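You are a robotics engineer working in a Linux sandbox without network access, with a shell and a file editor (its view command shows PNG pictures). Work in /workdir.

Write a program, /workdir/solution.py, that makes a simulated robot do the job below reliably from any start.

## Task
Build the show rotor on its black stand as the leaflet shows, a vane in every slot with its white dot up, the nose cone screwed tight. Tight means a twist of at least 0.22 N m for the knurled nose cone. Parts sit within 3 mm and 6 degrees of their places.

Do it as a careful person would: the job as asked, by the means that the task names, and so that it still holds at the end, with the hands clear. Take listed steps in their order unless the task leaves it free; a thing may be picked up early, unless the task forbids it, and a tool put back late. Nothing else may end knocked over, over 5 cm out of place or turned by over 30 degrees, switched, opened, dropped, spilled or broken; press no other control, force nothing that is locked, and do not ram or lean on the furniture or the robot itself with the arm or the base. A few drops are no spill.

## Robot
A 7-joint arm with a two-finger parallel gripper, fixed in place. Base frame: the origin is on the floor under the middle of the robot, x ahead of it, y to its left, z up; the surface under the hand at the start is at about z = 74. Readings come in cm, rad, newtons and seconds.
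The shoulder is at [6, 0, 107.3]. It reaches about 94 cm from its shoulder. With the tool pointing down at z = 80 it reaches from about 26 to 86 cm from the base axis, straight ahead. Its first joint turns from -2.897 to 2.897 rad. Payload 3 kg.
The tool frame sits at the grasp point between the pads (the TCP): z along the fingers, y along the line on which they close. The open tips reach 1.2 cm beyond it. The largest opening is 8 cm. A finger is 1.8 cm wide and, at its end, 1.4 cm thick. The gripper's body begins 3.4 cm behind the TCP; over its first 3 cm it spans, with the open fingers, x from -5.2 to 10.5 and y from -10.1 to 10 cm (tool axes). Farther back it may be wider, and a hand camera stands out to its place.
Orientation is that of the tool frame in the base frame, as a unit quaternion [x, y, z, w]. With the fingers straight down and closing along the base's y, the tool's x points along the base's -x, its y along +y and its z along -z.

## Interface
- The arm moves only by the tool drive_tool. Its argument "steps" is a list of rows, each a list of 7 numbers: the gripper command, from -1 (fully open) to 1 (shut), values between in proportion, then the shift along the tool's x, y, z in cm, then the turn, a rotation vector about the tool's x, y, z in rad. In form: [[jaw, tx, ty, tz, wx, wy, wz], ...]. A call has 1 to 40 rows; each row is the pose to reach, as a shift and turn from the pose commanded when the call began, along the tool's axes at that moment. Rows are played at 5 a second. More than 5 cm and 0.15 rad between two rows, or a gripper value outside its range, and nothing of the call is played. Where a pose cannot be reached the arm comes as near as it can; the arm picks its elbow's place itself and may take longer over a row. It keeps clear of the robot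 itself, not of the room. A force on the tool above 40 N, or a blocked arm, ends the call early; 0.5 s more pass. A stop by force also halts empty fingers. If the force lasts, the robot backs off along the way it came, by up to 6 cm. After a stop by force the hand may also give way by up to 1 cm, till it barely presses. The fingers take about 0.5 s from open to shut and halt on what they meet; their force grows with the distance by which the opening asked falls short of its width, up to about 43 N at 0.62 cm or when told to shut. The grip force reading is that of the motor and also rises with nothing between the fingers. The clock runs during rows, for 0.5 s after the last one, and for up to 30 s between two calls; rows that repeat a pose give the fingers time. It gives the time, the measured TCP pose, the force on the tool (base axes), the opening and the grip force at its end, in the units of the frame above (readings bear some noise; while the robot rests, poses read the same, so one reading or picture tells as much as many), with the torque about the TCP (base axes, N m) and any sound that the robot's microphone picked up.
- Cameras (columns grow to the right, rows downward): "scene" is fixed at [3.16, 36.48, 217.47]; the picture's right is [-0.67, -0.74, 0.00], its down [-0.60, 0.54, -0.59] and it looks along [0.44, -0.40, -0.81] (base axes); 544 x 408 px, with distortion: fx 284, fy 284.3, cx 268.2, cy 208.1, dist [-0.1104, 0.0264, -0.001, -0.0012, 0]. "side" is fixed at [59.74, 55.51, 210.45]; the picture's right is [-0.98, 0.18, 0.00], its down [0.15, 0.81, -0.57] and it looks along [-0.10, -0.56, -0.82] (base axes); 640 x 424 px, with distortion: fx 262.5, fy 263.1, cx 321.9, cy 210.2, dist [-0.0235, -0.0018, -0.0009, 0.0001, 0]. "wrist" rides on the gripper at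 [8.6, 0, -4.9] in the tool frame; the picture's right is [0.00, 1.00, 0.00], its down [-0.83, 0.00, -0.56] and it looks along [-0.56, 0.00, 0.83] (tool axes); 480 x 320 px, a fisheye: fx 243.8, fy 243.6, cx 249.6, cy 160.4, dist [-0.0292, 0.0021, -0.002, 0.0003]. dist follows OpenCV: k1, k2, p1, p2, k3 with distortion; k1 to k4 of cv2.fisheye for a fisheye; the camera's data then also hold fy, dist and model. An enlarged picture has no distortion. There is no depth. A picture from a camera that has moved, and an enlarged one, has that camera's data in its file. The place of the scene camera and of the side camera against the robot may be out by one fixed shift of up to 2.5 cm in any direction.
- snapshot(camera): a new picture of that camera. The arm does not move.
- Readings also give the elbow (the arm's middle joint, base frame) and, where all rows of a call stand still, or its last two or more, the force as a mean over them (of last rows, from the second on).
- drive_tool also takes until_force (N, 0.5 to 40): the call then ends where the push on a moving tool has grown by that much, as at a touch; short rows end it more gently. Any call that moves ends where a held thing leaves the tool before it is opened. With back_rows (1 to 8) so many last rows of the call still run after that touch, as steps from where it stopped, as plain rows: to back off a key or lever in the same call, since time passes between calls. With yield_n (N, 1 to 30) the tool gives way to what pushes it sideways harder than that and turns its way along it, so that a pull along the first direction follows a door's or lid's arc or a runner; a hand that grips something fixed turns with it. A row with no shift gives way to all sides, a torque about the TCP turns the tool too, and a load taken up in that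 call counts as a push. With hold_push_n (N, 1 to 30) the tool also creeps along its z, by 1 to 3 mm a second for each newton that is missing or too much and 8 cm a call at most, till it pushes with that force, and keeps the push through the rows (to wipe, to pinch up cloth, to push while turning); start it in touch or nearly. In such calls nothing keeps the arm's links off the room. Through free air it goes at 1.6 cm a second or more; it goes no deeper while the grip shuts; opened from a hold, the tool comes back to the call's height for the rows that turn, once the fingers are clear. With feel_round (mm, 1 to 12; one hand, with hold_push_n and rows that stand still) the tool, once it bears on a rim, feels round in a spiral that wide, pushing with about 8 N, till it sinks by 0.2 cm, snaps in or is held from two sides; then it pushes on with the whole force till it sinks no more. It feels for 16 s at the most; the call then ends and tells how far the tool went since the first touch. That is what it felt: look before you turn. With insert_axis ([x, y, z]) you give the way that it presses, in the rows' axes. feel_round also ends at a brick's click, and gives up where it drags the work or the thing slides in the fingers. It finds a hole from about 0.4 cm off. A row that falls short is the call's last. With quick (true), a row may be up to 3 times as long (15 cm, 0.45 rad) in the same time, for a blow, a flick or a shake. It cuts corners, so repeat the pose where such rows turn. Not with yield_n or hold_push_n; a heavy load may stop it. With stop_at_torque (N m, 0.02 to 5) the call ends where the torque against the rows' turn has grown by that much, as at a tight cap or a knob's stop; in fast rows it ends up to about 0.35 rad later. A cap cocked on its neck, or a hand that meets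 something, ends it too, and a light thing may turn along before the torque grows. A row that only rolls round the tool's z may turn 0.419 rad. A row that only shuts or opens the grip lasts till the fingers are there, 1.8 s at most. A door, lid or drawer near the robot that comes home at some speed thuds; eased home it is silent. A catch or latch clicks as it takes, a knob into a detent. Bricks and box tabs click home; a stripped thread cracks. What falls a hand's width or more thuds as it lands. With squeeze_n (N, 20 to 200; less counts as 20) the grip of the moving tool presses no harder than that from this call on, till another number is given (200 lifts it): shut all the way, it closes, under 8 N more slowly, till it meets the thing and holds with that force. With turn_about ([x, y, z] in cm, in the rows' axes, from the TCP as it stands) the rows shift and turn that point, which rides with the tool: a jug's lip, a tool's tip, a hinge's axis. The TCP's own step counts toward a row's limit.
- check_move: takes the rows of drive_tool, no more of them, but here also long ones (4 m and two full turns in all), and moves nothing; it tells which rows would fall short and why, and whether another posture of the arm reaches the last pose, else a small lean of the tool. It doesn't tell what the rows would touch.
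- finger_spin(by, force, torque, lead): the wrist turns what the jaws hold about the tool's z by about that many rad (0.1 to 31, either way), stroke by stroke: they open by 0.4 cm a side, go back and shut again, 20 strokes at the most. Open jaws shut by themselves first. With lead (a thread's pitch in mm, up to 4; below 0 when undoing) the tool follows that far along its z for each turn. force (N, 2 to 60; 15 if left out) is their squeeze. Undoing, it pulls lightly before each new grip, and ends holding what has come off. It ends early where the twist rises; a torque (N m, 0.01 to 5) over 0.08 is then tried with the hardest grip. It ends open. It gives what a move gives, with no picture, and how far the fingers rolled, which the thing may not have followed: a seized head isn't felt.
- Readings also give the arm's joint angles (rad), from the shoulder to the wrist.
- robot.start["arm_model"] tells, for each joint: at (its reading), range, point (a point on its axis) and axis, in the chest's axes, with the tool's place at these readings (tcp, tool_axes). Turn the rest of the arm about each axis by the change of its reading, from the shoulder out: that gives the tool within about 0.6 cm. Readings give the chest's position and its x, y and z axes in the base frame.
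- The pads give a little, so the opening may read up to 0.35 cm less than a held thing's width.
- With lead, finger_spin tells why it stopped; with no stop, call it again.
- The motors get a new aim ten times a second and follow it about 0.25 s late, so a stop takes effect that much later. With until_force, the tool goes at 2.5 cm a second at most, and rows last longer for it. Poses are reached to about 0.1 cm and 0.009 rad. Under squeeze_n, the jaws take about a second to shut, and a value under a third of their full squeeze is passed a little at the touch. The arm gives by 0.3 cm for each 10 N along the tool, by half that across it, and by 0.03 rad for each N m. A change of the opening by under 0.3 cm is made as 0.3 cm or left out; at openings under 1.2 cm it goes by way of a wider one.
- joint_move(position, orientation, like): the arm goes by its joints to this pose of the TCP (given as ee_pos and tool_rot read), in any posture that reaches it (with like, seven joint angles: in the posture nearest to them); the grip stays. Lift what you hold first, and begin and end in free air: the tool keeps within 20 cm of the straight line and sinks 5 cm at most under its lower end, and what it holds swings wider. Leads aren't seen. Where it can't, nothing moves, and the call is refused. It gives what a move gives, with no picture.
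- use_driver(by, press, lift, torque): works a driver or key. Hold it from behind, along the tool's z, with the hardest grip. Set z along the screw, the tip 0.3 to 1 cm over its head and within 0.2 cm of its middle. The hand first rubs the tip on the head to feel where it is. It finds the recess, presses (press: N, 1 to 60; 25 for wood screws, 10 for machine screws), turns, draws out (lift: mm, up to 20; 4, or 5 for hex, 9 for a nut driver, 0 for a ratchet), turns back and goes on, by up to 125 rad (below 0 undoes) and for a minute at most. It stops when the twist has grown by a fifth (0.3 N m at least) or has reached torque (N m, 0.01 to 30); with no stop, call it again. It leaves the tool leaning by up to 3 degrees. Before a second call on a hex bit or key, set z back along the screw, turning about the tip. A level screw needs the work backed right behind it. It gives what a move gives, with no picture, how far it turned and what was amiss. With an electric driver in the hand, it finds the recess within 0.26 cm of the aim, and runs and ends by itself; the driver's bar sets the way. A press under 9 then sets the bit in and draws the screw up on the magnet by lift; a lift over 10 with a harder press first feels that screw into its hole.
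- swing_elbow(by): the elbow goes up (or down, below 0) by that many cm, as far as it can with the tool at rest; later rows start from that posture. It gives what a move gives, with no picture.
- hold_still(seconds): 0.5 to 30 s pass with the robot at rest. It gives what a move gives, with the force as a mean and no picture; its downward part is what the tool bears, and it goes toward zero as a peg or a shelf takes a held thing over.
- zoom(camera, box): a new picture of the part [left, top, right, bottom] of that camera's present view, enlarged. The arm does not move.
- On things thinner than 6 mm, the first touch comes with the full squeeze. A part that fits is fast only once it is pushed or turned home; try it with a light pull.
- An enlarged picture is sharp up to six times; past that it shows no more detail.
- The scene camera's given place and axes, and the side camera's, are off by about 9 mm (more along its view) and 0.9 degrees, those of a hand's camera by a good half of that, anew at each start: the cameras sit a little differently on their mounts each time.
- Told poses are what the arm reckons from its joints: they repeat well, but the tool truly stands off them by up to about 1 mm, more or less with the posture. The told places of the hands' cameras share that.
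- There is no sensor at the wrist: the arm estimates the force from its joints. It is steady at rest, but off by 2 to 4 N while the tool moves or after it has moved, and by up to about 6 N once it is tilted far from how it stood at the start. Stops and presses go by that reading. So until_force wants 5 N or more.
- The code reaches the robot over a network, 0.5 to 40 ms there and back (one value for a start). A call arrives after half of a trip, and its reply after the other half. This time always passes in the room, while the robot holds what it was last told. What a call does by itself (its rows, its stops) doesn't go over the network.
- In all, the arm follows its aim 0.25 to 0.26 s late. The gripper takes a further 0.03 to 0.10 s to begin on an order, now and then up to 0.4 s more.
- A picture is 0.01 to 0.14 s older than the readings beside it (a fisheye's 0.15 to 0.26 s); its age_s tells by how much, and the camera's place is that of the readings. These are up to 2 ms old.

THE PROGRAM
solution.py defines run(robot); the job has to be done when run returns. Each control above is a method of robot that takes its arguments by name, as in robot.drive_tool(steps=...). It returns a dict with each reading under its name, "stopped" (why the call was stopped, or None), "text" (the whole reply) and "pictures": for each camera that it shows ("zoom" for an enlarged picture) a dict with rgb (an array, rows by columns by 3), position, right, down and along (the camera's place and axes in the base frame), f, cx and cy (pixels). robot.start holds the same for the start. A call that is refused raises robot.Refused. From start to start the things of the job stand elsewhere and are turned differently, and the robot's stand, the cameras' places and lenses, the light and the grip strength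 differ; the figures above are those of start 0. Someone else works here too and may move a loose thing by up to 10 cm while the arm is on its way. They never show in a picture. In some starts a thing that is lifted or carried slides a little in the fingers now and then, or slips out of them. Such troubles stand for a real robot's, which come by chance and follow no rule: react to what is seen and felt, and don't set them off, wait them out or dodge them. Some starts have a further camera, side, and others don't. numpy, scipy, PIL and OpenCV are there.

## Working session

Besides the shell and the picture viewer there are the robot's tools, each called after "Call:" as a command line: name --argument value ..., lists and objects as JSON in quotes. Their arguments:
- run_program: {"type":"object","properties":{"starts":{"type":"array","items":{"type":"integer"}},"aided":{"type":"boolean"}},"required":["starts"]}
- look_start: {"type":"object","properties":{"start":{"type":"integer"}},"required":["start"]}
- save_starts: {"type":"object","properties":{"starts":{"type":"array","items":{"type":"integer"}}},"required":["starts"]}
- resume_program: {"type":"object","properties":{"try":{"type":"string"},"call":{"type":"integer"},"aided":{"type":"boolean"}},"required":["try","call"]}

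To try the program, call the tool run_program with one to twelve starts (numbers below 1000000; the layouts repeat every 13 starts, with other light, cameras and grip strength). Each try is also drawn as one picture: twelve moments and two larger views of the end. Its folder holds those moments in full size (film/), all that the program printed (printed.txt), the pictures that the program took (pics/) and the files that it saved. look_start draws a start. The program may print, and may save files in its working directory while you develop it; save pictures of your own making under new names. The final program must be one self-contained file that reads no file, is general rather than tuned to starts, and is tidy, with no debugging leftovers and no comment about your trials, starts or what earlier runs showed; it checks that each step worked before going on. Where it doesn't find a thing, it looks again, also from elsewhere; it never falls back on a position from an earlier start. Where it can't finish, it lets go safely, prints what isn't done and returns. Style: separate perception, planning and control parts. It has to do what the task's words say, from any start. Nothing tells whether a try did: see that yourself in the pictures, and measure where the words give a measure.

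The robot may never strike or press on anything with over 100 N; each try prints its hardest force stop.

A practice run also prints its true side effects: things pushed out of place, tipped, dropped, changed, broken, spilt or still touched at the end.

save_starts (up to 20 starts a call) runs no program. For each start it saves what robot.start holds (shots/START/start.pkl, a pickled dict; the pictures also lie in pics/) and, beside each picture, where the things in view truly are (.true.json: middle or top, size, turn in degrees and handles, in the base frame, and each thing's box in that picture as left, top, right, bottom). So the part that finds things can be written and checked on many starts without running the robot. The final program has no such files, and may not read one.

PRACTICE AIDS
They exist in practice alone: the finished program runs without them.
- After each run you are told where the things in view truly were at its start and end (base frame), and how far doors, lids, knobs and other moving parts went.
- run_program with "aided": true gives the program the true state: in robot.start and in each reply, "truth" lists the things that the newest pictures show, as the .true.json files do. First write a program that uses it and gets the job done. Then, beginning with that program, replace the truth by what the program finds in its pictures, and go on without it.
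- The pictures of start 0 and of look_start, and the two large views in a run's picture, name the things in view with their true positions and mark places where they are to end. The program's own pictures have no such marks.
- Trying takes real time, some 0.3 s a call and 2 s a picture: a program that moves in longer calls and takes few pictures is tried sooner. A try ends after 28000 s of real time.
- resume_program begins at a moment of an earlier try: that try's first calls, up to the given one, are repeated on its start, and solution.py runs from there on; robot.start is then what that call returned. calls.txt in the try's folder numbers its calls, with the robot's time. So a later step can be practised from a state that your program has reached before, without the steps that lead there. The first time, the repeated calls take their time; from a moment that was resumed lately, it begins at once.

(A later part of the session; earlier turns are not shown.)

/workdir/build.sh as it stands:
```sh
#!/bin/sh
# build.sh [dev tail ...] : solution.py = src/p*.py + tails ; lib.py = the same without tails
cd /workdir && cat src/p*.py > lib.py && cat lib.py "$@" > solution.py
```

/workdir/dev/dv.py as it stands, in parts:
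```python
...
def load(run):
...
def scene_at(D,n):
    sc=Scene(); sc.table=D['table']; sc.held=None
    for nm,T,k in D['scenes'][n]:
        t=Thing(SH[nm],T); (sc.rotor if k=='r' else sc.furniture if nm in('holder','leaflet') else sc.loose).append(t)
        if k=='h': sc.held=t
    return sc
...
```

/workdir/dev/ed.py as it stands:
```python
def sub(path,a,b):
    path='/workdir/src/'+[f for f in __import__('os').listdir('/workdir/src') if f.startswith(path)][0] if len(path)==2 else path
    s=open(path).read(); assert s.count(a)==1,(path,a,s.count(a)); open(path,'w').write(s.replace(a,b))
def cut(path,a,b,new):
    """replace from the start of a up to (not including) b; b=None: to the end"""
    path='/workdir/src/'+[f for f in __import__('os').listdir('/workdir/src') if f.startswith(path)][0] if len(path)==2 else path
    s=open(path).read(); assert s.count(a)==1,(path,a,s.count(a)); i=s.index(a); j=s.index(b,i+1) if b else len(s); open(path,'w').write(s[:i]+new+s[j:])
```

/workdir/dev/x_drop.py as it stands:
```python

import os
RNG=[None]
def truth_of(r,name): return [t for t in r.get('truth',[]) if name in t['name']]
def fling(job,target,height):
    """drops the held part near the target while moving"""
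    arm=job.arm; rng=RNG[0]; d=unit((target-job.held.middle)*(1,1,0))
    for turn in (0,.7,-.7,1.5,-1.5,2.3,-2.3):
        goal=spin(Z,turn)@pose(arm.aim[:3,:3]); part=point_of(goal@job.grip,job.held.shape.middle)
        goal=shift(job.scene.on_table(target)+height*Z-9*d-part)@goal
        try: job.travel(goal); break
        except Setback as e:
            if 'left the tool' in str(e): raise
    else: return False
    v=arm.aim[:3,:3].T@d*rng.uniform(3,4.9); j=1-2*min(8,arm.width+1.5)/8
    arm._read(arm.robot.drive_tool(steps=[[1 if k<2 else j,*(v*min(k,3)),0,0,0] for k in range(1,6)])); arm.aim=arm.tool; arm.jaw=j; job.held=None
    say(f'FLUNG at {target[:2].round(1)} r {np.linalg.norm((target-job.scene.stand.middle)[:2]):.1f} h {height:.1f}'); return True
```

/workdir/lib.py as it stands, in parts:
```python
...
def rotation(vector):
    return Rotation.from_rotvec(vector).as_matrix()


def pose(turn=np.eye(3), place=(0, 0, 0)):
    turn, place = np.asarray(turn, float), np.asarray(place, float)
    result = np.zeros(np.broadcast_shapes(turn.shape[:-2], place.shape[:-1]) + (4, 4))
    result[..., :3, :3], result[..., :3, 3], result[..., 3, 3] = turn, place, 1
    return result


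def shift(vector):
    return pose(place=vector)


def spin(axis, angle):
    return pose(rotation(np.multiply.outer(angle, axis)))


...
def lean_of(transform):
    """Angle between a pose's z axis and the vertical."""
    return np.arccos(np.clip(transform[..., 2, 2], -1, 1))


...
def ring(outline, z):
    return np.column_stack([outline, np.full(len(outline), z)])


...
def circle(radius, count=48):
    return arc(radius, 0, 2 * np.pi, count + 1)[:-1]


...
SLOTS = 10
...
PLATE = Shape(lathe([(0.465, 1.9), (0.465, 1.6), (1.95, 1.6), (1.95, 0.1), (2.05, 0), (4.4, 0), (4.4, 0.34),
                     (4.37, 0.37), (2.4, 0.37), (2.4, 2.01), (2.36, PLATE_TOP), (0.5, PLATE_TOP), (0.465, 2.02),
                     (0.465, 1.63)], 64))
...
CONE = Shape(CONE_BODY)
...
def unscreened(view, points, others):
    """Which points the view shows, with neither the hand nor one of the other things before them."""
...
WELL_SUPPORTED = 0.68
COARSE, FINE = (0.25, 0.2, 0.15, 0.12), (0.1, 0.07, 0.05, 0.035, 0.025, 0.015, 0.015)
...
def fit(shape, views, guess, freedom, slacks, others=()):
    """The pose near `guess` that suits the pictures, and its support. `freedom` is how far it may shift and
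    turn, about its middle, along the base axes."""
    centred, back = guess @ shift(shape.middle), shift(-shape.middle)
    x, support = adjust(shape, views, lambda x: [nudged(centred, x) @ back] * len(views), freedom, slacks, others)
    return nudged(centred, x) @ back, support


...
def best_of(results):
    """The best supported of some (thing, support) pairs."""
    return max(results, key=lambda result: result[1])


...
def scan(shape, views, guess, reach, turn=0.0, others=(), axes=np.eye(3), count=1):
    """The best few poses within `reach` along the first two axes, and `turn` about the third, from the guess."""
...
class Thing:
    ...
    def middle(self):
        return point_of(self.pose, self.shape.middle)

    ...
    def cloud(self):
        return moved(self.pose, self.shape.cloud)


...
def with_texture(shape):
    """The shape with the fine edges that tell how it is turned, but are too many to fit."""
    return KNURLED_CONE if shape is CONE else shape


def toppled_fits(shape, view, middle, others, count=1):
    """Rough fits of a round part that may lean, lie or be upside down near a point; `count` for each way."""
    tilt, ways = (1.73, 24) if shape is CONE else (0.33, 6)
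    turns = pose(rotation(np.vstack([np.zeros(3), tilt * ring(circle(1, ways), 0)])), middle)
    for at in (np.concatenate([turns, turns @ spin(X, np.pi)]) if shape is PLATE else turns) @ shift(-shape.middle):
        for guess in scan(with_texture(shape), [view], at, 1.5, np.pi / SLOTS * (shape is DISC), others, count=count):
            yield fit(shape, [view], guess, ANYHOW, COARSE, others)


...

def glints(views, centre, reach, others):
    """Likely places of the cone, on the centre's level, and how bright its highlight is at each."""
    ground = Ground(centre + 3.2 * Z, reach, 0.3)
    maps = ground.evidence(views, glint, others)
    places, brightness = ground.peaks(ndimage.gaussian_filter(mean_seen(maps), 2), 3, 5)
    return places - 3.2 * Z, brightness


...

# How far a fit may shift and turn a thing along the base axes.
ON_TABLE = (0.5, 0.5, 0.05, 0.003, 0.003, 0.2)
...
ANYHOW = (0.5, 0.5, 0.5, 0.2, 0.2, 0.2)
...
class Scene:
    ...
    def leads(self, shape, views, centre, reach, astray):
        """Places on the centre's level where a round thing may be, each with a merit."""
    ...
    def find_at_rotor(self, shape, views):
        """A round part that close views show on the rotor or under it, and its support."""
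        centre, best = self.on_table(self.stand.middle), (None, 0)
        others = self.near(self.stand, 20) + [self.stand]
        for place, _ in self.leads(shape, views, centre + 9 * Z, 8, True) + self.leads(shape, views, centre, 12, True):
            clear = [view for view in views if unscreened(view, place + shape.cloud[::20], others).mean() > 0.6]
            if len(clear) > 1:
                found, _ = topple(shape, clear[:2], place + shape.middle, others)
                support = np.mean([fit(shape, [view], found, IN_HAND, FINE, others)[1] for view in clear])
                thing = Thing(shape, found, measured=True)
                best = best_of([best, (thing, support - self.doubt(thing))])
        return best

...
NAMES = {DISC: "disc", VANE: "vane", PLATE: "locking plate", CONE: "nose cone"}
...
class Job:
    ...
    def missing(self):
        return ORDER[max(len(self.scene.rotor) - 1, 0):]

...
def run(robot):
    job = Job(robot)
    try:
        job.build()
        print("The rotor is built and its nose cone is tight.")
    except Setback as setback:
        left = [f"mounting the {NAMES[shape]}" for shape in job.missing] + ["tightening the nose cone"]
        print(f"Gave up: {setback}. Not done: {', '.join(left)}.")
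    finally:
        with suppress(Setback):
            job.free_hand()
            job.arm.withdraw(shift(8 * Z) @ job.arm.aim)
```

```bash
cd /workdir; PYTHONPATH=dev:$PYTHONPATH python3 - <<'E'
from ed import *
cut('p4','def toppled_fits(','def glints(','''def toppled_fits(shape, view, middle, others, count=1, props=()):
    """Rough fits of a round part that may lean, lie or be upside down near a point; `count` for each way. Where a
    tall thing props it up, it leans further and its middle is higher."""
    ways = [(1.73, 24, 0)] if shape is CONE else [(0.33, 6, 0), *props]
    turns = np.concatenate([shift([middle])] + [pose(rotation(tilt * ring(circle(1, sides), 0)), middle + rise * Z)
                                                for tilt, sides, rise in ways])
    for at in (np.concatenate([turns, turns @ spin(X, np.pi)]) if shape is PLATE else turns) @ shift(-shape.middle):
        for guess in scan(with_texture(shape), [view], at, 1.5, np.pi / SLOTS * (shape is DISC), others, count=count):
            yield fit(shape, [view], guess, ANYHOW, COARSE, others)


def topple(shape, views, middle, others, props=()):
    """The pose and support of such a part in several views."""
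    guesses = (best_of(toppled_fits(shape, view, middle, others, props=props))[0] for view in views)
    return best_of(fit(shape, views, guess, ANYHOW, (0.4,) + COARSE, others) for guess in guesses)


''')
sub('p4','''        for place, _ in self.leads(shape, views, centre + 9 * Z, 8, True) + self.leads(shape, views, centre, 12, True):
            clear = [view for view in views if unscreened(view, place + shape.cloud[::20], others).mean() > 0.6]
            if len(clear) > 1:
                found, _ = topple(shape, clear[:2], place + shape.middle, others)
''','''        for place, _ in self.leads(shape, views, centre, 12, True) + self.leads(shape, views, centre + 9 * Z, 8, True):
            clear = [view for view in views if unscreened(view, place + shape.cloud[::20], others).mean() > 0.6]
            if len(clear) > 1 and best[1] < WELL_SUPPORTED:
                found, _ = topple(shape, clear[:2], place + shape.middle, others, PROPPED * (place[2] < centre[2] + 1))
''')
sub('p4','''# How far a fit may shift and turn''','''# How a disc or plate may be propped up on the table: its tilt, to how many sides, and the rise of its middle.
PROPPED = [(0.7, 10, 2.3), (1.1, 12, 3.0)]

# How far a fit may shift and turn''')
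sub('p4','PROPPED * (place[2] < centre[2] + 1))','props)')
sub('p4','''                found, _ = topple(shape, clear[:2], place''','''                props = PROPPED if place[2] < self.table + 1 else ()
                found, _ = topple(shape, clear[:2], place''')
sub('p7','''        left = [f"mounting the {NAMES[shape]}" for shape in job.missing] + ["tightening the nose cone"]
        print(f"Gave up: {setback}. Not done: {', '.join(left)}.")
''','''        left = [f"{job.missing.count(shape)} x {name}" for shape, name in NAMES.items() if shape in job.missing]
        print(f"Gave up: {setback}. Not mounted: {', '.join(left) or 'nothing'}. The nose cone is not tight.")
''')
E
./build.sh; cd dev; cat > t67.py <<'E'
from dv import *
import re
D,L=load('046_start59'); c=np.array([59.8,-12.3,78.4]); txt=open('../runs/046_start59/dev.txt').read()
for m in list(re.finditer(r'#(\d+) MOUNTED',txt))[int(sys.argv[1]):6:2]:
    a=int(m[1])+1; close=[L[i] for i in range(a,a+6) if L[i].tool[2,3]<D['table']+37 and abs(L[i].tool[2,2]+np.cos(.05))>.003]; sc=scene_at(D,a+24); sc.loose=[t for t in sc.loose if t.shape is not DISC]; t0=time.time()
    th,s=sc.find_at_rotor(DISC,close); print(a,len(close),'%.2f'%s,th.middle-c,np.degrees(lean_of(th.pose)).round(),'%.0fs'%(time.time()-t0),flush=True)
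E
timeout 400 python3 t67.py 0 & timeout 400 python3 t67.py 1; wait; cat mkres.py; grep -n "" ../runs/046_start59/calls.txt | sed -n 52,75p | cut -d: -f2- | tr '\n' ';'
```

```text
30 5 0.65 [-0.11  -0.013 -0.125] 38.0 83s
52 6 0.67 [-0.107 -0.023 -0.08 ] 37.0 89s
76 6 0.68 [-0.124 -0.141  0.073] 38.0 29s
100 5 0.67 [-0.123  0.049 -0.076] 38.0 92s
122 6 0.67 [-0.176  0.058 -0.069] 37.0 86s
145 6 0.52 [-0.218 -0.315  0.12 ] 38.0 76s
"""mkres.py RUN MOUNTED_COUNT 'DROPS dict' SEED : builds solution.py that resumes RUN after that many things sit on the rotor"""
from dv import *
import re,base64,subprocess
run,cnt,drops,seed=sys.argv[1],int(sys.argv[2]),sys.argv[3],sys.argv[4]
D,L=load(run); txt=open(f'/workdir/runs/{run}/dev.txt').read()
n=int(re.findall(rf'#(\d+) MOUNTED {cnt-1} yes',txt)[0]) if cnt>1 else int(re.findall(r'survey #(\d+)',txt)[0])
call=[int(l.split()[0]) for l in open(f'/workdir/runs/{run}/calls.txt') if 'zoom' in l][n]
w=D['log'][n]['pic']; lens=pickle.load(open('/workdir/shots/0/start.pkl','rb'))['pictures']['wrist']
import json,glob
j=json.load(open(sorted(glob.glob(f'/workdir/runs/{run}/pics/*wrist*.json'))[0])) if glob.glob(f'/workdir/runs/{run}/pics/*wrist*.json') else {}
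st=dict(start=D['start'],mount=D['mount'],cast=D['cast'],table=D['table'],scene=D['scenes'][n+1])
tail=f'''
import base64,pickle
ST=pickle.loads(base64.b64decode({base64.b64encode(pickle.dumps(st))!r}))
DROPS={drops}; SEED={seed}
_init=Job.__init__
def _resumed(self,robot):
    r=robot.hold_still(seconds=.5); r['pictures']=robot.snapshot(camera='wrist')['pictures']
    robot.start={{**ST['start'],**r}}; _init(self,robot); self.kinematics=Kinematics(ST['start'])
    self.lens.mount,self.lens.cast,self.scene.table=ST['mount'],ST['cast'],ST['table']; self.arm.jaw=1-2*self.arm.width/8; sc=self.scene
    SH={{v:k for k,v in SHORT.items()}}
    for nm,T,k in ST['scene']: (sc.rotor if k=='r' else sc.furniture if nm in('holder','leaflet') else sc.loose).append(Thing(SH[nm],T))
Job.__init__=_resumed
Job.get_bearings=lambda s:None
'''
open('/tmp/res_tail.py','w').write(tail)
subprocess.run(['./build.sh','dev/hooks.py','dev/x_drop.py','dev/x_stress2.py','/tmp/res_tail.py',*sys.argv[5:]],cwd='/workdir'); print('resume',run,'call',call)
52 106.4 s zoom;53 108.6 s joint_move;54 108.6 s zoom;55 111.3 s drive_tool;56 112.6 s drive_tool;57 114.1 s drive_tool;58 115.6 s drive_tool;59 117.1 s joint_move;60 117.1 s zoom;61 119.3 s drive_tool;62 121.7 s drive_tool;63 123.0 s drive_tool;64 124.5 s drive_tool;65 124.5 s zoom;66 125.7 s joint_move;67 127.0 s joint_move;68 128.2 s drive_tool;69 129.5 s drive_tool;70 131.1 s joint_move;71 131.1 s zoom;72 136.5 s joint_move;73 136.5 s zoom;74 140.5 s joint_move;75 140.5 s zoom;
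```

```bash
cd /workdir; ls; wc -l src/*.py solution.py; cat build.sh; cat dev/mkres.py
```

```text
build.sh
dev
lib.py
pics
runs
shots
solution.py
solution_045.py
src
src_bak_0600
src_bak_1000
src_bak_1215
src_bak_1430
src_bak_1440
src_bak_1545
src_bak_1750
src_bak_2045
start0
v.png
v2.png
   122 src/p1_geometry.py
   201 src/p2_shapes.py
   284 src/p3_vision.py
   586 src/p4_finding.py
   492 src/p5_planning.py
    94 src/p6_control.py
   502 src/p7_job.py
  2281 solution.py
  4562 total
#!/bin/sh
# build.sh [dev tail ...] : solution.py = src/p*.py + tails ; lib.py = the same without tails
cd /workdir && cat src/p*.py > lib.py && cat lib.py "$@" > solution.py
"""mkres.py RUN MOUNTED_COUNT 'DROPS dict' SEED : builds solution.py that resumes RUN after that many things sit on the rotor"""
from dv import *
import re,base64,subprocess
run,cnt,drops,seed=sys.argv[1],int(sys.argv[2]),sys.argv[3],sys.argv[4]
D,L=load(run); txt=open(f'/workdir/runs/{run}/dev.txt').read()
n=int(re.findall(rf'#(\d+) MOUNTED {cnt-1} yes',txt)[0]) if cnt>1 else int(re.findall(r'survey #(\d+)',txt)[0])
call=[int(l.split()[0]) for l in open(f'/workdir/runs/{run}/calls.txt') if 'zoom' in l][n]
w=D['log'][n]['pic']; lens=pickle.load(open('/workdir/shots/0/start.pkl','rb'))['pictures']['wrist']
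import json,glob
j=json.load(open(sorted(glob.glob(f'/workdir/runs/{run}/pics/*wrist*.json'))[0])) if glob.glob(f'/workdir/runs/{run}/pics/*wrist*.json') else {}
st=dict(start=D['start'],mount=D['mount'],cast=D['cast'],table=D['table'],scene=D['scenes'][n+1])
tail=f'''
import base64,pickle
ST=pickle.loads(base64.b64decode({base64.b64encode(pickle.dumps(st))!r}))
DROPS={drops}; SEED={seed}
_init=Job.__init__
def _resumed(self,robot):
    r=robot.hold_still(seconds=.5); r['pictures']=robot.snapshot(camera='wrist')['pictures']
    robot.start={{**ST['start'],**r}}; _init(self,robot); self.kinematics=Kinematics(ST['start'])
    self.lens.mount,self.lens.cast,self.scene.table=ST['mount'],ST['cast'],ST['table']; self.arm.jaw=1-2*self.arm.width/8; sc=self.scene
    SH={{v:k for k,v in SHORT.items()}}
    for nm,T,k in ST['scene']: (sc.rotor if k=='r' else sc.furniture if nm in('holder','leaflet') else sc.loose).append(Thing(SH[nm],T))
Job.__init__=_resumed
Job.get_bearings=lambda s:None
'''
open('/tmp/res_tail.py','w').write(tail)
subprocess.run(['./build.sh','dev/hooks.py','dev/x_drop.py','dev/x_stress2.py','/tmp/res_tail.py',*sys.argv[5:]],cwd='/workdir'); print('resume',run,'call',call)
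```

```bash
cd /workdir; cat src/p7_job.py
```

```text
# ======================================================================================================
# The job
# ======================================================================================================


NAMES = {DISC: "disc", VANE: "vane", PLATE: "locking plate", CONE: "nose cone"}
TIGHT = 0.26                            # N m, with a margin for the noise of the reading
THREAD_LEAD, THREAD_ANGLE = 1.25, 34.0  # mm a turn; rad from the first touch to the seat
KNURL_GRIP = 1.4                        # height of the tool's point over the cone's bottom

# Places from which the table is overlooked (distance from the shoulder, height, shifts to the side), and
# directions from which the rotor is searched (turn, pitch).
SURVEYS = [(44, 46, (-30, 0, 30)), (32, 40, (-42, -14, 14, 42)), (56, 38, (-36, -12, 12, 36))]
ROUND_THE_ROTOR = [(0, 0.5), (2.1, -0.2), (1.1, -0.3), (0, -0.3), (-1.1, -0.3), (-2.1, -0.2)]


class Job:
    """The steps of the build. `held` is the thing in the fingers and `grip` its pose in the tool frame."""

    def __init__(self, robot):
        self.arm, self.kinematics = Arm(robot), Kinematics(robot.start)
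        self.lens, self.scene = Lens(robot.start["pictures"]["wrist"]), Scene()
        self.held, self.grip = None, None
        self.tried_grasps, self.tight = [], False

    @property
    def missing(self):
        return ORDER[max(len(self.scene.rotor) - 1, 0):]

    def bearing(self, point):
        return heading(point - self.kinematics.shoulder)

    def space(self, without=None):
        return Space(self.scene.besides(without), self.scene.table)

    # ---- Moving and looking

    def travel(self, goal, joints=None):
        """Goes through free air to a pose, after backing out of any tight place."""
        arm, space = self.arm, self.space(self.held)
        boxes = padded_hand(arm.width, moved(self.grip, self.held.shape.cloud) if self.held else None)
        if joints is None:
            (joints,), (cost,) = self.kinematics.postures(goal[None])
            if np.isinf(cost) or space.room([goal], boxes) < 1.5:
                raise Setback("a viewpoint is out of reach")
        for _ in range(3):
            if space.room([arm.tool, shift(2 * Z) @ arm.tool, shift(4 * Z) @ arm.tool], boxes, 0.5) < 0.3:
                ways = [shift(np.outer([1, 2, 3], back)) @ arm.aim for back in (Z, -arm.aim[:3, 2])]
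                arm.withdraw(max(ways, key=lambda way: space.room(way, boxes, 0.2))[-1])
        route = plan_route(self.kinematics, space, arm.joints, joints, boxes)
        if route is None:
            raise Setback("there is no free way")
        for posture in route[:-1]:
            self.swing(posture)
        self.swing(joints, goal)

    def swing(self, joints, goal=None, halvings=2):
        """Goes to a posture, in shorter legs if the robot refuses."""
        if goal is None:
            goal = self.kinematics.forward(joints[None])[0][0]
        try:
            self.arm.expect(self.arm.swing(goal, joints))
        except self.arm.robot.Refused as refusal:
            if not halvings:
                raise Setback(f"a move was refused ({refusal})") from refusal
            self.swing((self.arm.joints + joints) / 2, None, halvings - 1)
            self.swing(joints, goal, halvings - 1)

    def picture(self, box):
        return View(self.arm.enlarge(box), self.lens, self.arm.tool[:3, 3], self.arm.width)

    def look(self, target, radius):
        return self.picture(self.lens.box(self.arm.tool, target, radius))

    def overview(self, bearing, aside, out=44, height=46):
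        """Wide pictures from high above."""
        place = point_of(upright(self.scene.on_table(self.kinematics.shoulder), bearing), (out, aside, height))
        self.travel(shift(place) @ fingers_down(bearing + np.pi, -0.05))
        lefts = [(aside < 0) * 105 + 90] if abs(aside) > 20 else [50, 235]
        return [self.picture([left, 0, left + 215, 215]) for left in lefts]

    def find_stand(self):
        ahead = self.bearing(self.arm.tool[:3, 3])
        for bearing in ahead + np.array([0, 0.9, -0.9, 1.7, -1.7]):
            views = self.overview(bearing, 0)
            centre = self.scene.on_table(self.kinematics.shoulder + 55 * level(bearing))
            stand, support = self.scene.find_round(STAND, views, centre, 50)
            if support > 0.4:
                self.scene.rotor = [stand]
                return
        raise Setback("the stand was not found")

    def look_round(self, out, height, asides):
        views = []
        for aside in asides:
            with suppress(Setback):
                views += self.overview(self.bearing(self.scene.stand.middle), aside, out, height)
        if not views:
            raise Setback("the table cannot be overlooked")
        return views

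    def calibrate(self):
        """Measures the stand, the table's height and the camera's pose on the tool, from several sides."""
        stand, views = self.scene.stand, []
        target, inward = point_of(stand.pose, 4 * Z), self.bearing(stand.middle) + np.pi
        for turn, pitch, distance, aside in [(0, 0.0, 26, 0.45), (0, 0.5, 22, -0.45), (-1.5, 0.5, 30, 0.4),
                                             (-1.5, 0.1, 22, -0.1), (1.3, 0.4, 22, 0.1), (1.3, 0.0, 28, -0.4)]:
            with suppress(Setback):
                self.travel(viewpoint(self.lens, target, distance, inward + turn, pitch, aside))
                views.append(self.look(target, 7))
        if len(views) < 4:
            raise Setback("the stand cannot be seen from enough sides")
        stand.pose, support = calibrate(self.lens, views, stand.pose)
        if support < 0.55:
            raise Setback("the stand's pose is unclear")
        self.scene.table = stand.pose[2, 3]

    def get_bearings(self):
        self.scene = Scene()
        self.find_stand()
        views = self.look_round(*SURVEYS[0])
        self.lens.balance(views)
        self.scene.find_furniture(views)
        self.calibrate()
        self.survey(views)

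    def survey(self, views=(), close_views=(), first=0):
        """Finds the loose parts, from further places while some are not seen, and the furniture from the places
        that show it whole."""
        scene, views, before = self.scene, list(views), self.scene.loose
        for k in range(len(SURVEYS)):
            if k or not views:
                views += self.look_round(*SURVEYS[(first + k) % len(SURVEYS)])
            if k == first == 0:
                scene.find_furniture(views)
            if scene.find_parts(views, self.missing, close_views, before):
                break

    # ---- Taking and leaving parts

    def inspect(self, thing):
        """Measures a loose thing, and those close to it, from where the hand is."""
        if not self.scene.inspect(thing, self.look(thing.middle, thing.shape.radius + 0.8)):
            self.scene.lose(thing)
            raise Setback(f"the {NAMES[thing.shape]} is not where it was")
        for other in self.scene.near(thing, 5):
            if other in self.scene.loose and not other.measured and self.lens.covers(self.arm.tool, other.middle):
                self.scene.inspect(other, self.look(other.middle, other.shape.radius + 0.8))

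    def plan_grasp(self, thing, seats=None, like=None):
        plan = partial(plan_grasp, self.kinematics, self.space(thing), thing, seats, self.tried_grasps, like)
        return plan() or plan(grasps=any_grasps)

    def approach(self, thing, seats):
        """Brings the open hand over a loose thing; gives the grasp that suits it as seen from there."""
        plan = self.plan_grasp(thing, seats)
        for _ in range(4):
            if plan is None:
                raise Setback(f"there is no way to take the {NAMES[thing.shape]}")
            self.arm.jaws(plan.width)
            self.travel(plan.hover, plan.joints)
            self.inspect(thing)
            plan = self.plan_grasp(thing, seats, self.arm.tool)
            if plan and self.within_a_line(plan):
                return plan
        raise Setback(f"the {NAMES[thing.shape]}'s pose is unclear")

    def within_a_line(self, plan):
        """Whether the arm can go on to a plan's pose without a new swing."""
        distance, angle = apart(plan.hover, self.arm.tool)
        there = distance < 0.5 and angle < 0.05
        return there or (angle < 0.45 and self.kinematics.follow([plan.tool], self.arm.joints)[1])

    def ease_to(self, goal, force):
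        """Goes straight to a pose, slowly at the end, or until something is met; tells how far short it stopped."""
        distance = apart(goal, self.arm.aim)[0]
        last_steps = between(goal, self.arm.aim, np.array([0.6, 0.35, 0.15, 0]) / max(distance, 0.6))
        self.arm.line(*last_steps, step=0.6, until_force=force)
        return apart(goal, self.arm.tool)[0]

    def descend(self, plan):
        """Goes from above a grasp down to it, with open jaws."""
        arm = self.arm
        if abs(plan.width - arm.width) > 0.3:
            arm.jaws(plan.width)
        arm.reach(plan.hover, plan.tool @ shift(-(HOVER if any(plan.aside) else 3) * Z))
        if self.ease_to(plan.tool, 9) > 0.3:
            arm.withdraw(plan.hover)
            raise Setback("the fingers met something")
        if arm.reply["stopped"]:
            arm.withdraw(shift(0.12 * Z) @ arm.aim)

    def pick(self, thing, seats=None):
        """Takes a thing and measures how it lies in the fingers."""
        arm, plan = self.arm, self.approach(thing, seats)
        self.tried_grasps.append(plan.tool)
        self.descend(plan)
        arm.jaws(0)
        grip, bottom = inverse(arm.tool) @ thing.pose, thing.cloud[:, 2].min()
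        self.held, self.grip = thing, squared(thing.shape, grip)
        if thing in self.scene.rotor:
            self.scene.rotor.remove(thing)
            self.scene.loose.append(thing)
        if any(plan.aside):
            raised = shift(SKIM * Z) @ arm.aim
            arm.expect(arm.line(raised, shift(plan.aside) @ raised, step=0.5, until_force=12))
        arm.withdraw(shift(HOVER * Z) @ arm.aim)
        self.check_grip([self.grip, grip])
        barely_held = hold_depth(thing.shape, self.grip) < 0.4 * hold_depth(thing.shape, grip)
        if barely_held and bottom < self.scene.table + 2:
            self.put_back(bottom)
            raise Setback(f"the {NAMES[thing.shape]} has slid to the fingertips")

    def check_grip(self, guesses=None, radius=None):
        """Measures the held part afresh; gives the view."""
        shape = self.held.shape
        if not self.arm.gripping:
            raise Setback(f"the fingers hold no {NAMES[shape]}")
        view = self.look(point_of(self.arm.tool @ self.grip, shape.middle), radius or shape.radius + 0.5)
        self.held.pose = view.tool @ self.grip
        found = measure_held(shape, view, view.tool @ np.array(guesses or [self.grip]), self.scene.near(self.held, 6))
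        if found is None:
            raise Setback(f"the {NAMES[shape]} is not in the fingers as it should be")
        self.held.pose, self.grip = found, inverse(view.tool) @ found
        return view

    def let_go(self, way):
        """Opens the jaws and leaves by a way that is given from the tool's pose."""
        arm = self.arm
        self.held.pose = arm.tool @ self.grip
        arm.jaws(released(arm.width))
        self.held = None
        arm.withdraw(*(arm.aim @ way))

    def put_back(self, height):
        """Lowers the held part straight down until its lowest point is at this height, and lets it go."""
        self.ease_to(shift((height - self.held.cloud[:, 2].min()) * Z) @ self.arm.aim, 7)
        self.let_go(shift([-HOVER * Z]))

    def set_down(self):
        """Puts the held part on a free spot."""
        thing, space = self.held, self.space(self.held)
        spot = free_spot(self.kinematics, self.scene, space)
        for _ in range(2):
            planned = self.grip
            plan = plan_rest(self.kinematics, space, thing.shape, self.grip, spot, self.arm.width)
            if plan is None:
                raise Setback(f"there is no way to set the {NAMES[thing.shape]} down")
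            self.travel(plan.hover, plan.joints)
            with suppress(Setback):
                self.check_grip()
            if not self.has_slid(planned):
                break
        self.ease_to(shift(0.02 * Z) @ plan.tool, 7)
        self.let_go(inverse(plan.tool) @ plan.way_back)
        thing.pose, thing.set_aside = plan.outcome, True

    def has_slid(self, grip):
        """Whether the held part now lies clearly otherwise in the fingers."""
        middle = shift(self.held.shape.middle)
        distance, angle = apart(grip @ middle, self.grip @ middle)
        return distance > 0.3 or angle > 0.1

    @cache
    def hemmed_in(self, thing):
        """Whether the growing rotor would keep the hand from a loose part."""
        scene = self.scene
        if thing.shape is DISC or scene.from_stand(thing) > 20:
            return False
        space = Space(finished(scene.rotor) + scene.furniture, scene.table)
        return scene.at_rotor(thing) or not at_ease(plan_grasp(self.kinematics, space, thing), thing)

    def make_room(self):
        """Moves the loose parts out of the way that could not be taken later."""
        while things := [thing for thing in self.scene.loose[::-1] if not thing.set_aside and self.hemmed_in(thing)]:
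            self.pick(self.choose(things))
            self.set_down()

    def choose(self, things):
        """The first of these things that can be taken, or else what is in their way: a loose thing, or at worst a
        mounted vane that hangs over one, or the plate that locks that vane."""
        scene, first = self.scene, things[0]
        neighbours = [other for thing in things for other in scene.near(thing, 10, scene.loose) if not other.set_aside]
        if first.measured and scene.at_rotor(first):
            free = scene.rotor[2:] if PLATE in self.missing else scene.rotor[-1:]
            neighbours += sorted(free, key=lambda part: gap_between(part.middle, first.middle))[:3]
        for thing in dict.fromkeys(things + neighbours):
            if self.plan_grasp(thing):
                return thing
        scene.lose(first)
        raise Setback("no part can be taken")

    # ---- Mounting

    def fetch(self, shape, seats):
        """Takes a part of this shape, by way of the table if need be, and plans how it goes on a seat."""
        things = sorted((thing for thing in self.scene.loose if thing.shape is shape), key=self.scene.from_stand)
        if not things:
            raise Setback(f"the {NAMES[shape]} was not found")
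        for _ in range(6):
            thing = self.choose(things)
            self.pick(thing, seats if thing.shape is shape else None)
            if thing.shape is shape:
                things = [thing]
                if self.plan_seat(seats):
                    return
            self.set_down()
        raise Setback(f"the {NAMES[shape]} cannot be taken the right way")

    def plan_seat(self, seats):
        shape = self.held.shape
        return fit_to_mount(shape, self.grip) and plan_seat(self.kinematics, self.space(self.held), shape, self.grip,
                                                           seats, self.arm.width)

    def carry(self, seats):
        """Carries the held part to above one of the seats; gives that seat."""
        for _ in range(3):
            planned, plan = self.grip, self.plan_seat(seats)
            if not plan:
                break
            self.travel(plan.hover, plan.joints)
            self.check_grip()
            if not self.has_slid(planned):
                return plan.tool @ planned
        raise Setback(f"the {NAMES[self.held.shape]} has turned in the fingers")

    def line_up(self, seat):
        """Brings the held part to just above a seat, by what the camera sees of it and of the rotor. Gives the
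        tool's pose for that, and the seat as seen."""
        arm, thing, rotor = self.arm, self.held, self.scene.rotor
        base, above = rotor[1 if thing.shape in (VANE, PLATE) else -1], shift(CLEAR[thing.shape] * Z)
        on_base, seen = inverse(base.pose) @ seat, base.pose
        goal = shift(0.4 * Z) @ above @ seat @ inverse(self.grip)
        for _ in range(5):
            arm.line(goal, step=1.0, until_force=10)
            view = self.check_grip(radius=5.0)
            seen = measure_mounted(base.shape, view, seen, [other for other in rotor if other is not base] + [thing])
            wanted = above @ seen @ on_base
            goal = wanted @ inverse(thing.pose) @ arm.aim
            gap = difference(wanted, thing.pose)
            if np.linalg.norm(gap[:2]) < 0.12 and abs(gap[2]) < 0.7 and np.linalg.norm(gap[3:]) < 0.03:
                return goal, seen @ on_base
            if not fit_to_mount(thing.shape, self.grip):
                break
            goal = shift(0.2 * Z) @ goal
        raise Setback(f"the {NAMES[thing.shape]} does not line up")

    def lower(self, seats):
        """Lowers the held part onto a seat; gives that seat. Further tries vary the distance from the camera, which
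        is what one picture tells least well."""
        arm, thing = self.arm, self.held
        for farther in (0, 0.08, -0.08):
            goal, seat = self.line_up(self.carry(seats))
            goal = shift(-farther * level(heading(goal[:3, 0]))) @ goal
            step = 0.2 if thing.shape is CONE else 0.4
            arm.line(goal, shift(-(CLEAR[thing.shape] + 0.1) * Z) @ goal, step=step, until_force=10)
            self.check_grip(radius=5.0)
            if thing.pose[2, 3] - seat[2, 3] < (1.05 if thing.shape is CONE else 0.25):
                return seat
            arm.withdraw(shift(2 * Z) @ goal, step=1.0)
            self.check_grip()
        raise Setback(f"the {NAMES[thing.shape]} does not go on")

    def twist_home(self):
        """One slow stroke with the hardest grip; tells whether the twist, less what the open hand reads, got
        to its mark."""
        arm, opening, twists = self.arm, self.arm.width, []
        start = arm.aim @ spin(Z, -np.clip(arm.joints[6] + 1.2 - self.kinematics.high[6], 0, 1.2))
        arm.withdraw(start)
        idle = np.mean(list(arm.twists(0.1, 9)))
        arm.withdraw(start)
        arm.jaws(0)
        for twist in arm.twists(0.05, 18):
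            twists.append(twist - idle)
            tight = sum(twists[-4:]) / 4 > TIGHT
            if tight:
                break
        arm.jaws(opening)
        return tight

    def tighten(self):
        """Runs the cone down its thread, with the fingers kept low on the knurl, until it is measured to be tight."""
        arm, to_go, seat = self.arm, THREAD_ANGLE, seats_on(self.scene.rotor[:-1])[0]
        for _ in range(8):
            rolled, stopped = arm.screw(np.clip(to_go, 2, 16), 1.2 * TIGHT, THREAD_LEAD)
            to_go = 0 if stopped else max(0, to_go - rolled)
            height = seat[2, 3] + KNURL_GRIP + 0.1 * THREAD_LEAD * to_go / (2 * np.pi)
            arm.line(shift((height - arm.tool[2, 3]) * Z) @ arm.aim, step=0.4, until_force=9)
            if not to_go and self.twist_home():
                arm.withdraw(shift(HOVER * Z) @ arm.aim)
                self.tight = self.seated(CONE, [seat], self.scene.rotor[:-1]) is not None
                break
        if not self.tight:
            raise Setback("the nose cone is not tight on its seat")

    def seated(self, shape, seats, others):
        """The part as it sits on one of the seats, seen from where the hand is; None if none sits there."""
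        view = self.look(point_of(seats[0], shape.middle), shape.radius + 1.5)
        return next(filter(None, (sits_on(seat, shape, view, others) for seat in seats)), None)

    def mount(self):
        """Mounts the next part."""
        scene, shape, seats = self.scene, self.missing[0], seats_on(self.scene.rotor)
        self.fetch(shape, seats)
        thing, seat = self.held, self.lower(seats)
        if shape is CONE:
            mounted, self.held = Thing(CONE, seat), None
        else:
            self.let_go(shift([-HOVER * Z]))
            mounted = self.seated(shape, [seat], scene.rotor)
        if mounted is None:
            raise Setback(f"the {NAMES[shape]} does not sit in its place")
        scene.loose.remove(thing)
        scene.rotor.append(mounted)
        self.tried_grasps = []

    def return_to_cone(self):
        """Brings the open jaws round the cone that already stands on the stud."""
        plan = self.plan_grasp(self.scene.rotor[-1], seats_on(self.scene.rotor[:-1]))
        if plan is None or plan.cost > DETOUR:
            raise Setback("there is no way to turn the nose cone")
        self.arm.jaws(plan.width)
        self.travel(plan.hover, plan.joints)
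        self.descend(plan)

    # ---- The whole job

    def advance(self):
        """Does the next step of the leaflet."""
        if self.missing:
            self.make_room()
            self.mount()
        else:
            self.return_to_cone()
        if not self.missing:
            self.tighten()

    def free_hand(self):
        """Sets down what is still in the fingers, and opens them."""
        if self.held:
            self.arm.jaws(0)
            if self.arm.gripping:
                with suppress(Setback):
                    self.check_grip()
                self.set_down()
            else:
                self.scene.loose.remove(self.held)
        self.held = None
        self.arm.jaws(max(self.arm.width, 2.0))

    def face_rotor(self, height, distance, turn, pitch):
        """Turns the camera on a point of the rotor's axis; gives that point."""
        target = point_of(self.scene.stand.pose, height * Z)
        self.travel(viewpoint(self.lens, target, distance, self.bearing(target) + np.pi + turn, pitch))
        return target

    def take_stock(self, attempt):
        """Finds out afresh whether the next part has come to sit on the rotor, and where the others are."""
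        self.free_hand()
        rotor, turn, close_views = self.scene.rotor, (0, -0.4, 0.4)[(attempt - 1) % 3], []
        self.face_rotor(8, 21, 3 * turn, 0.35)
        del rotor[len(ORDER):]
        shape, seat = self.missing[0], seats_on(rotor)[0]
        mounted = self.seated(shape, [seat, shift(0.6 * Z) @ seat] if shape is CONE else [seat], rotor)
        rotor += [mounted] if mounted else []
        if not self.missing:
            self.scene.loose = []
            return
        for side, pitch in ROUND_THE_ROTOR:
            with suppress(Setback):
                close_views.append(self.look(self.face_rotor(4, 33, side + turn, pitch), 14))
        self.survey(close_views=close_views, first=(attempt - 1) // 2 % len(SURVEYS))

    def persist(self, step, tries):
        """Does a step; after a setback, a refused call or a fit that breaks down, it takes stock and tries again."""
        for attempt in range(tries):
            try:
                if attempt and step != self.get_bearings:
                    self.take_stock(attempt)
                return step()
            except (Setback, self.arm.robot.Refused, ValueError) as setback:
                print(f"Setback: {setback}.")
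        raise Setback("the same step failed again and again")

    def build(self):
        self.persist(self.get_bearings, 3)
        while not self.tight:
            self.persist(self.advance, 14)


def run(robot):
    job = Job(robot)
    try:
        job.build()
        print("The rotor is built and its nose cone is tight.")
    except Setback as setback:
        left = [f"{job.missing.count(shape)} x {name}" for shape, name in NAMES.items() if shape in job.missing]
        print(f"Gave up: {setback}. Not mounted: {', '.join(left) or 'nothing'}. The nose cone is not tight.")
    finally:
        with suppress(Setback):
            job.free_hand()
            job.arm.withdraw(shift(8 * Z) @ job.arm.aim)
```

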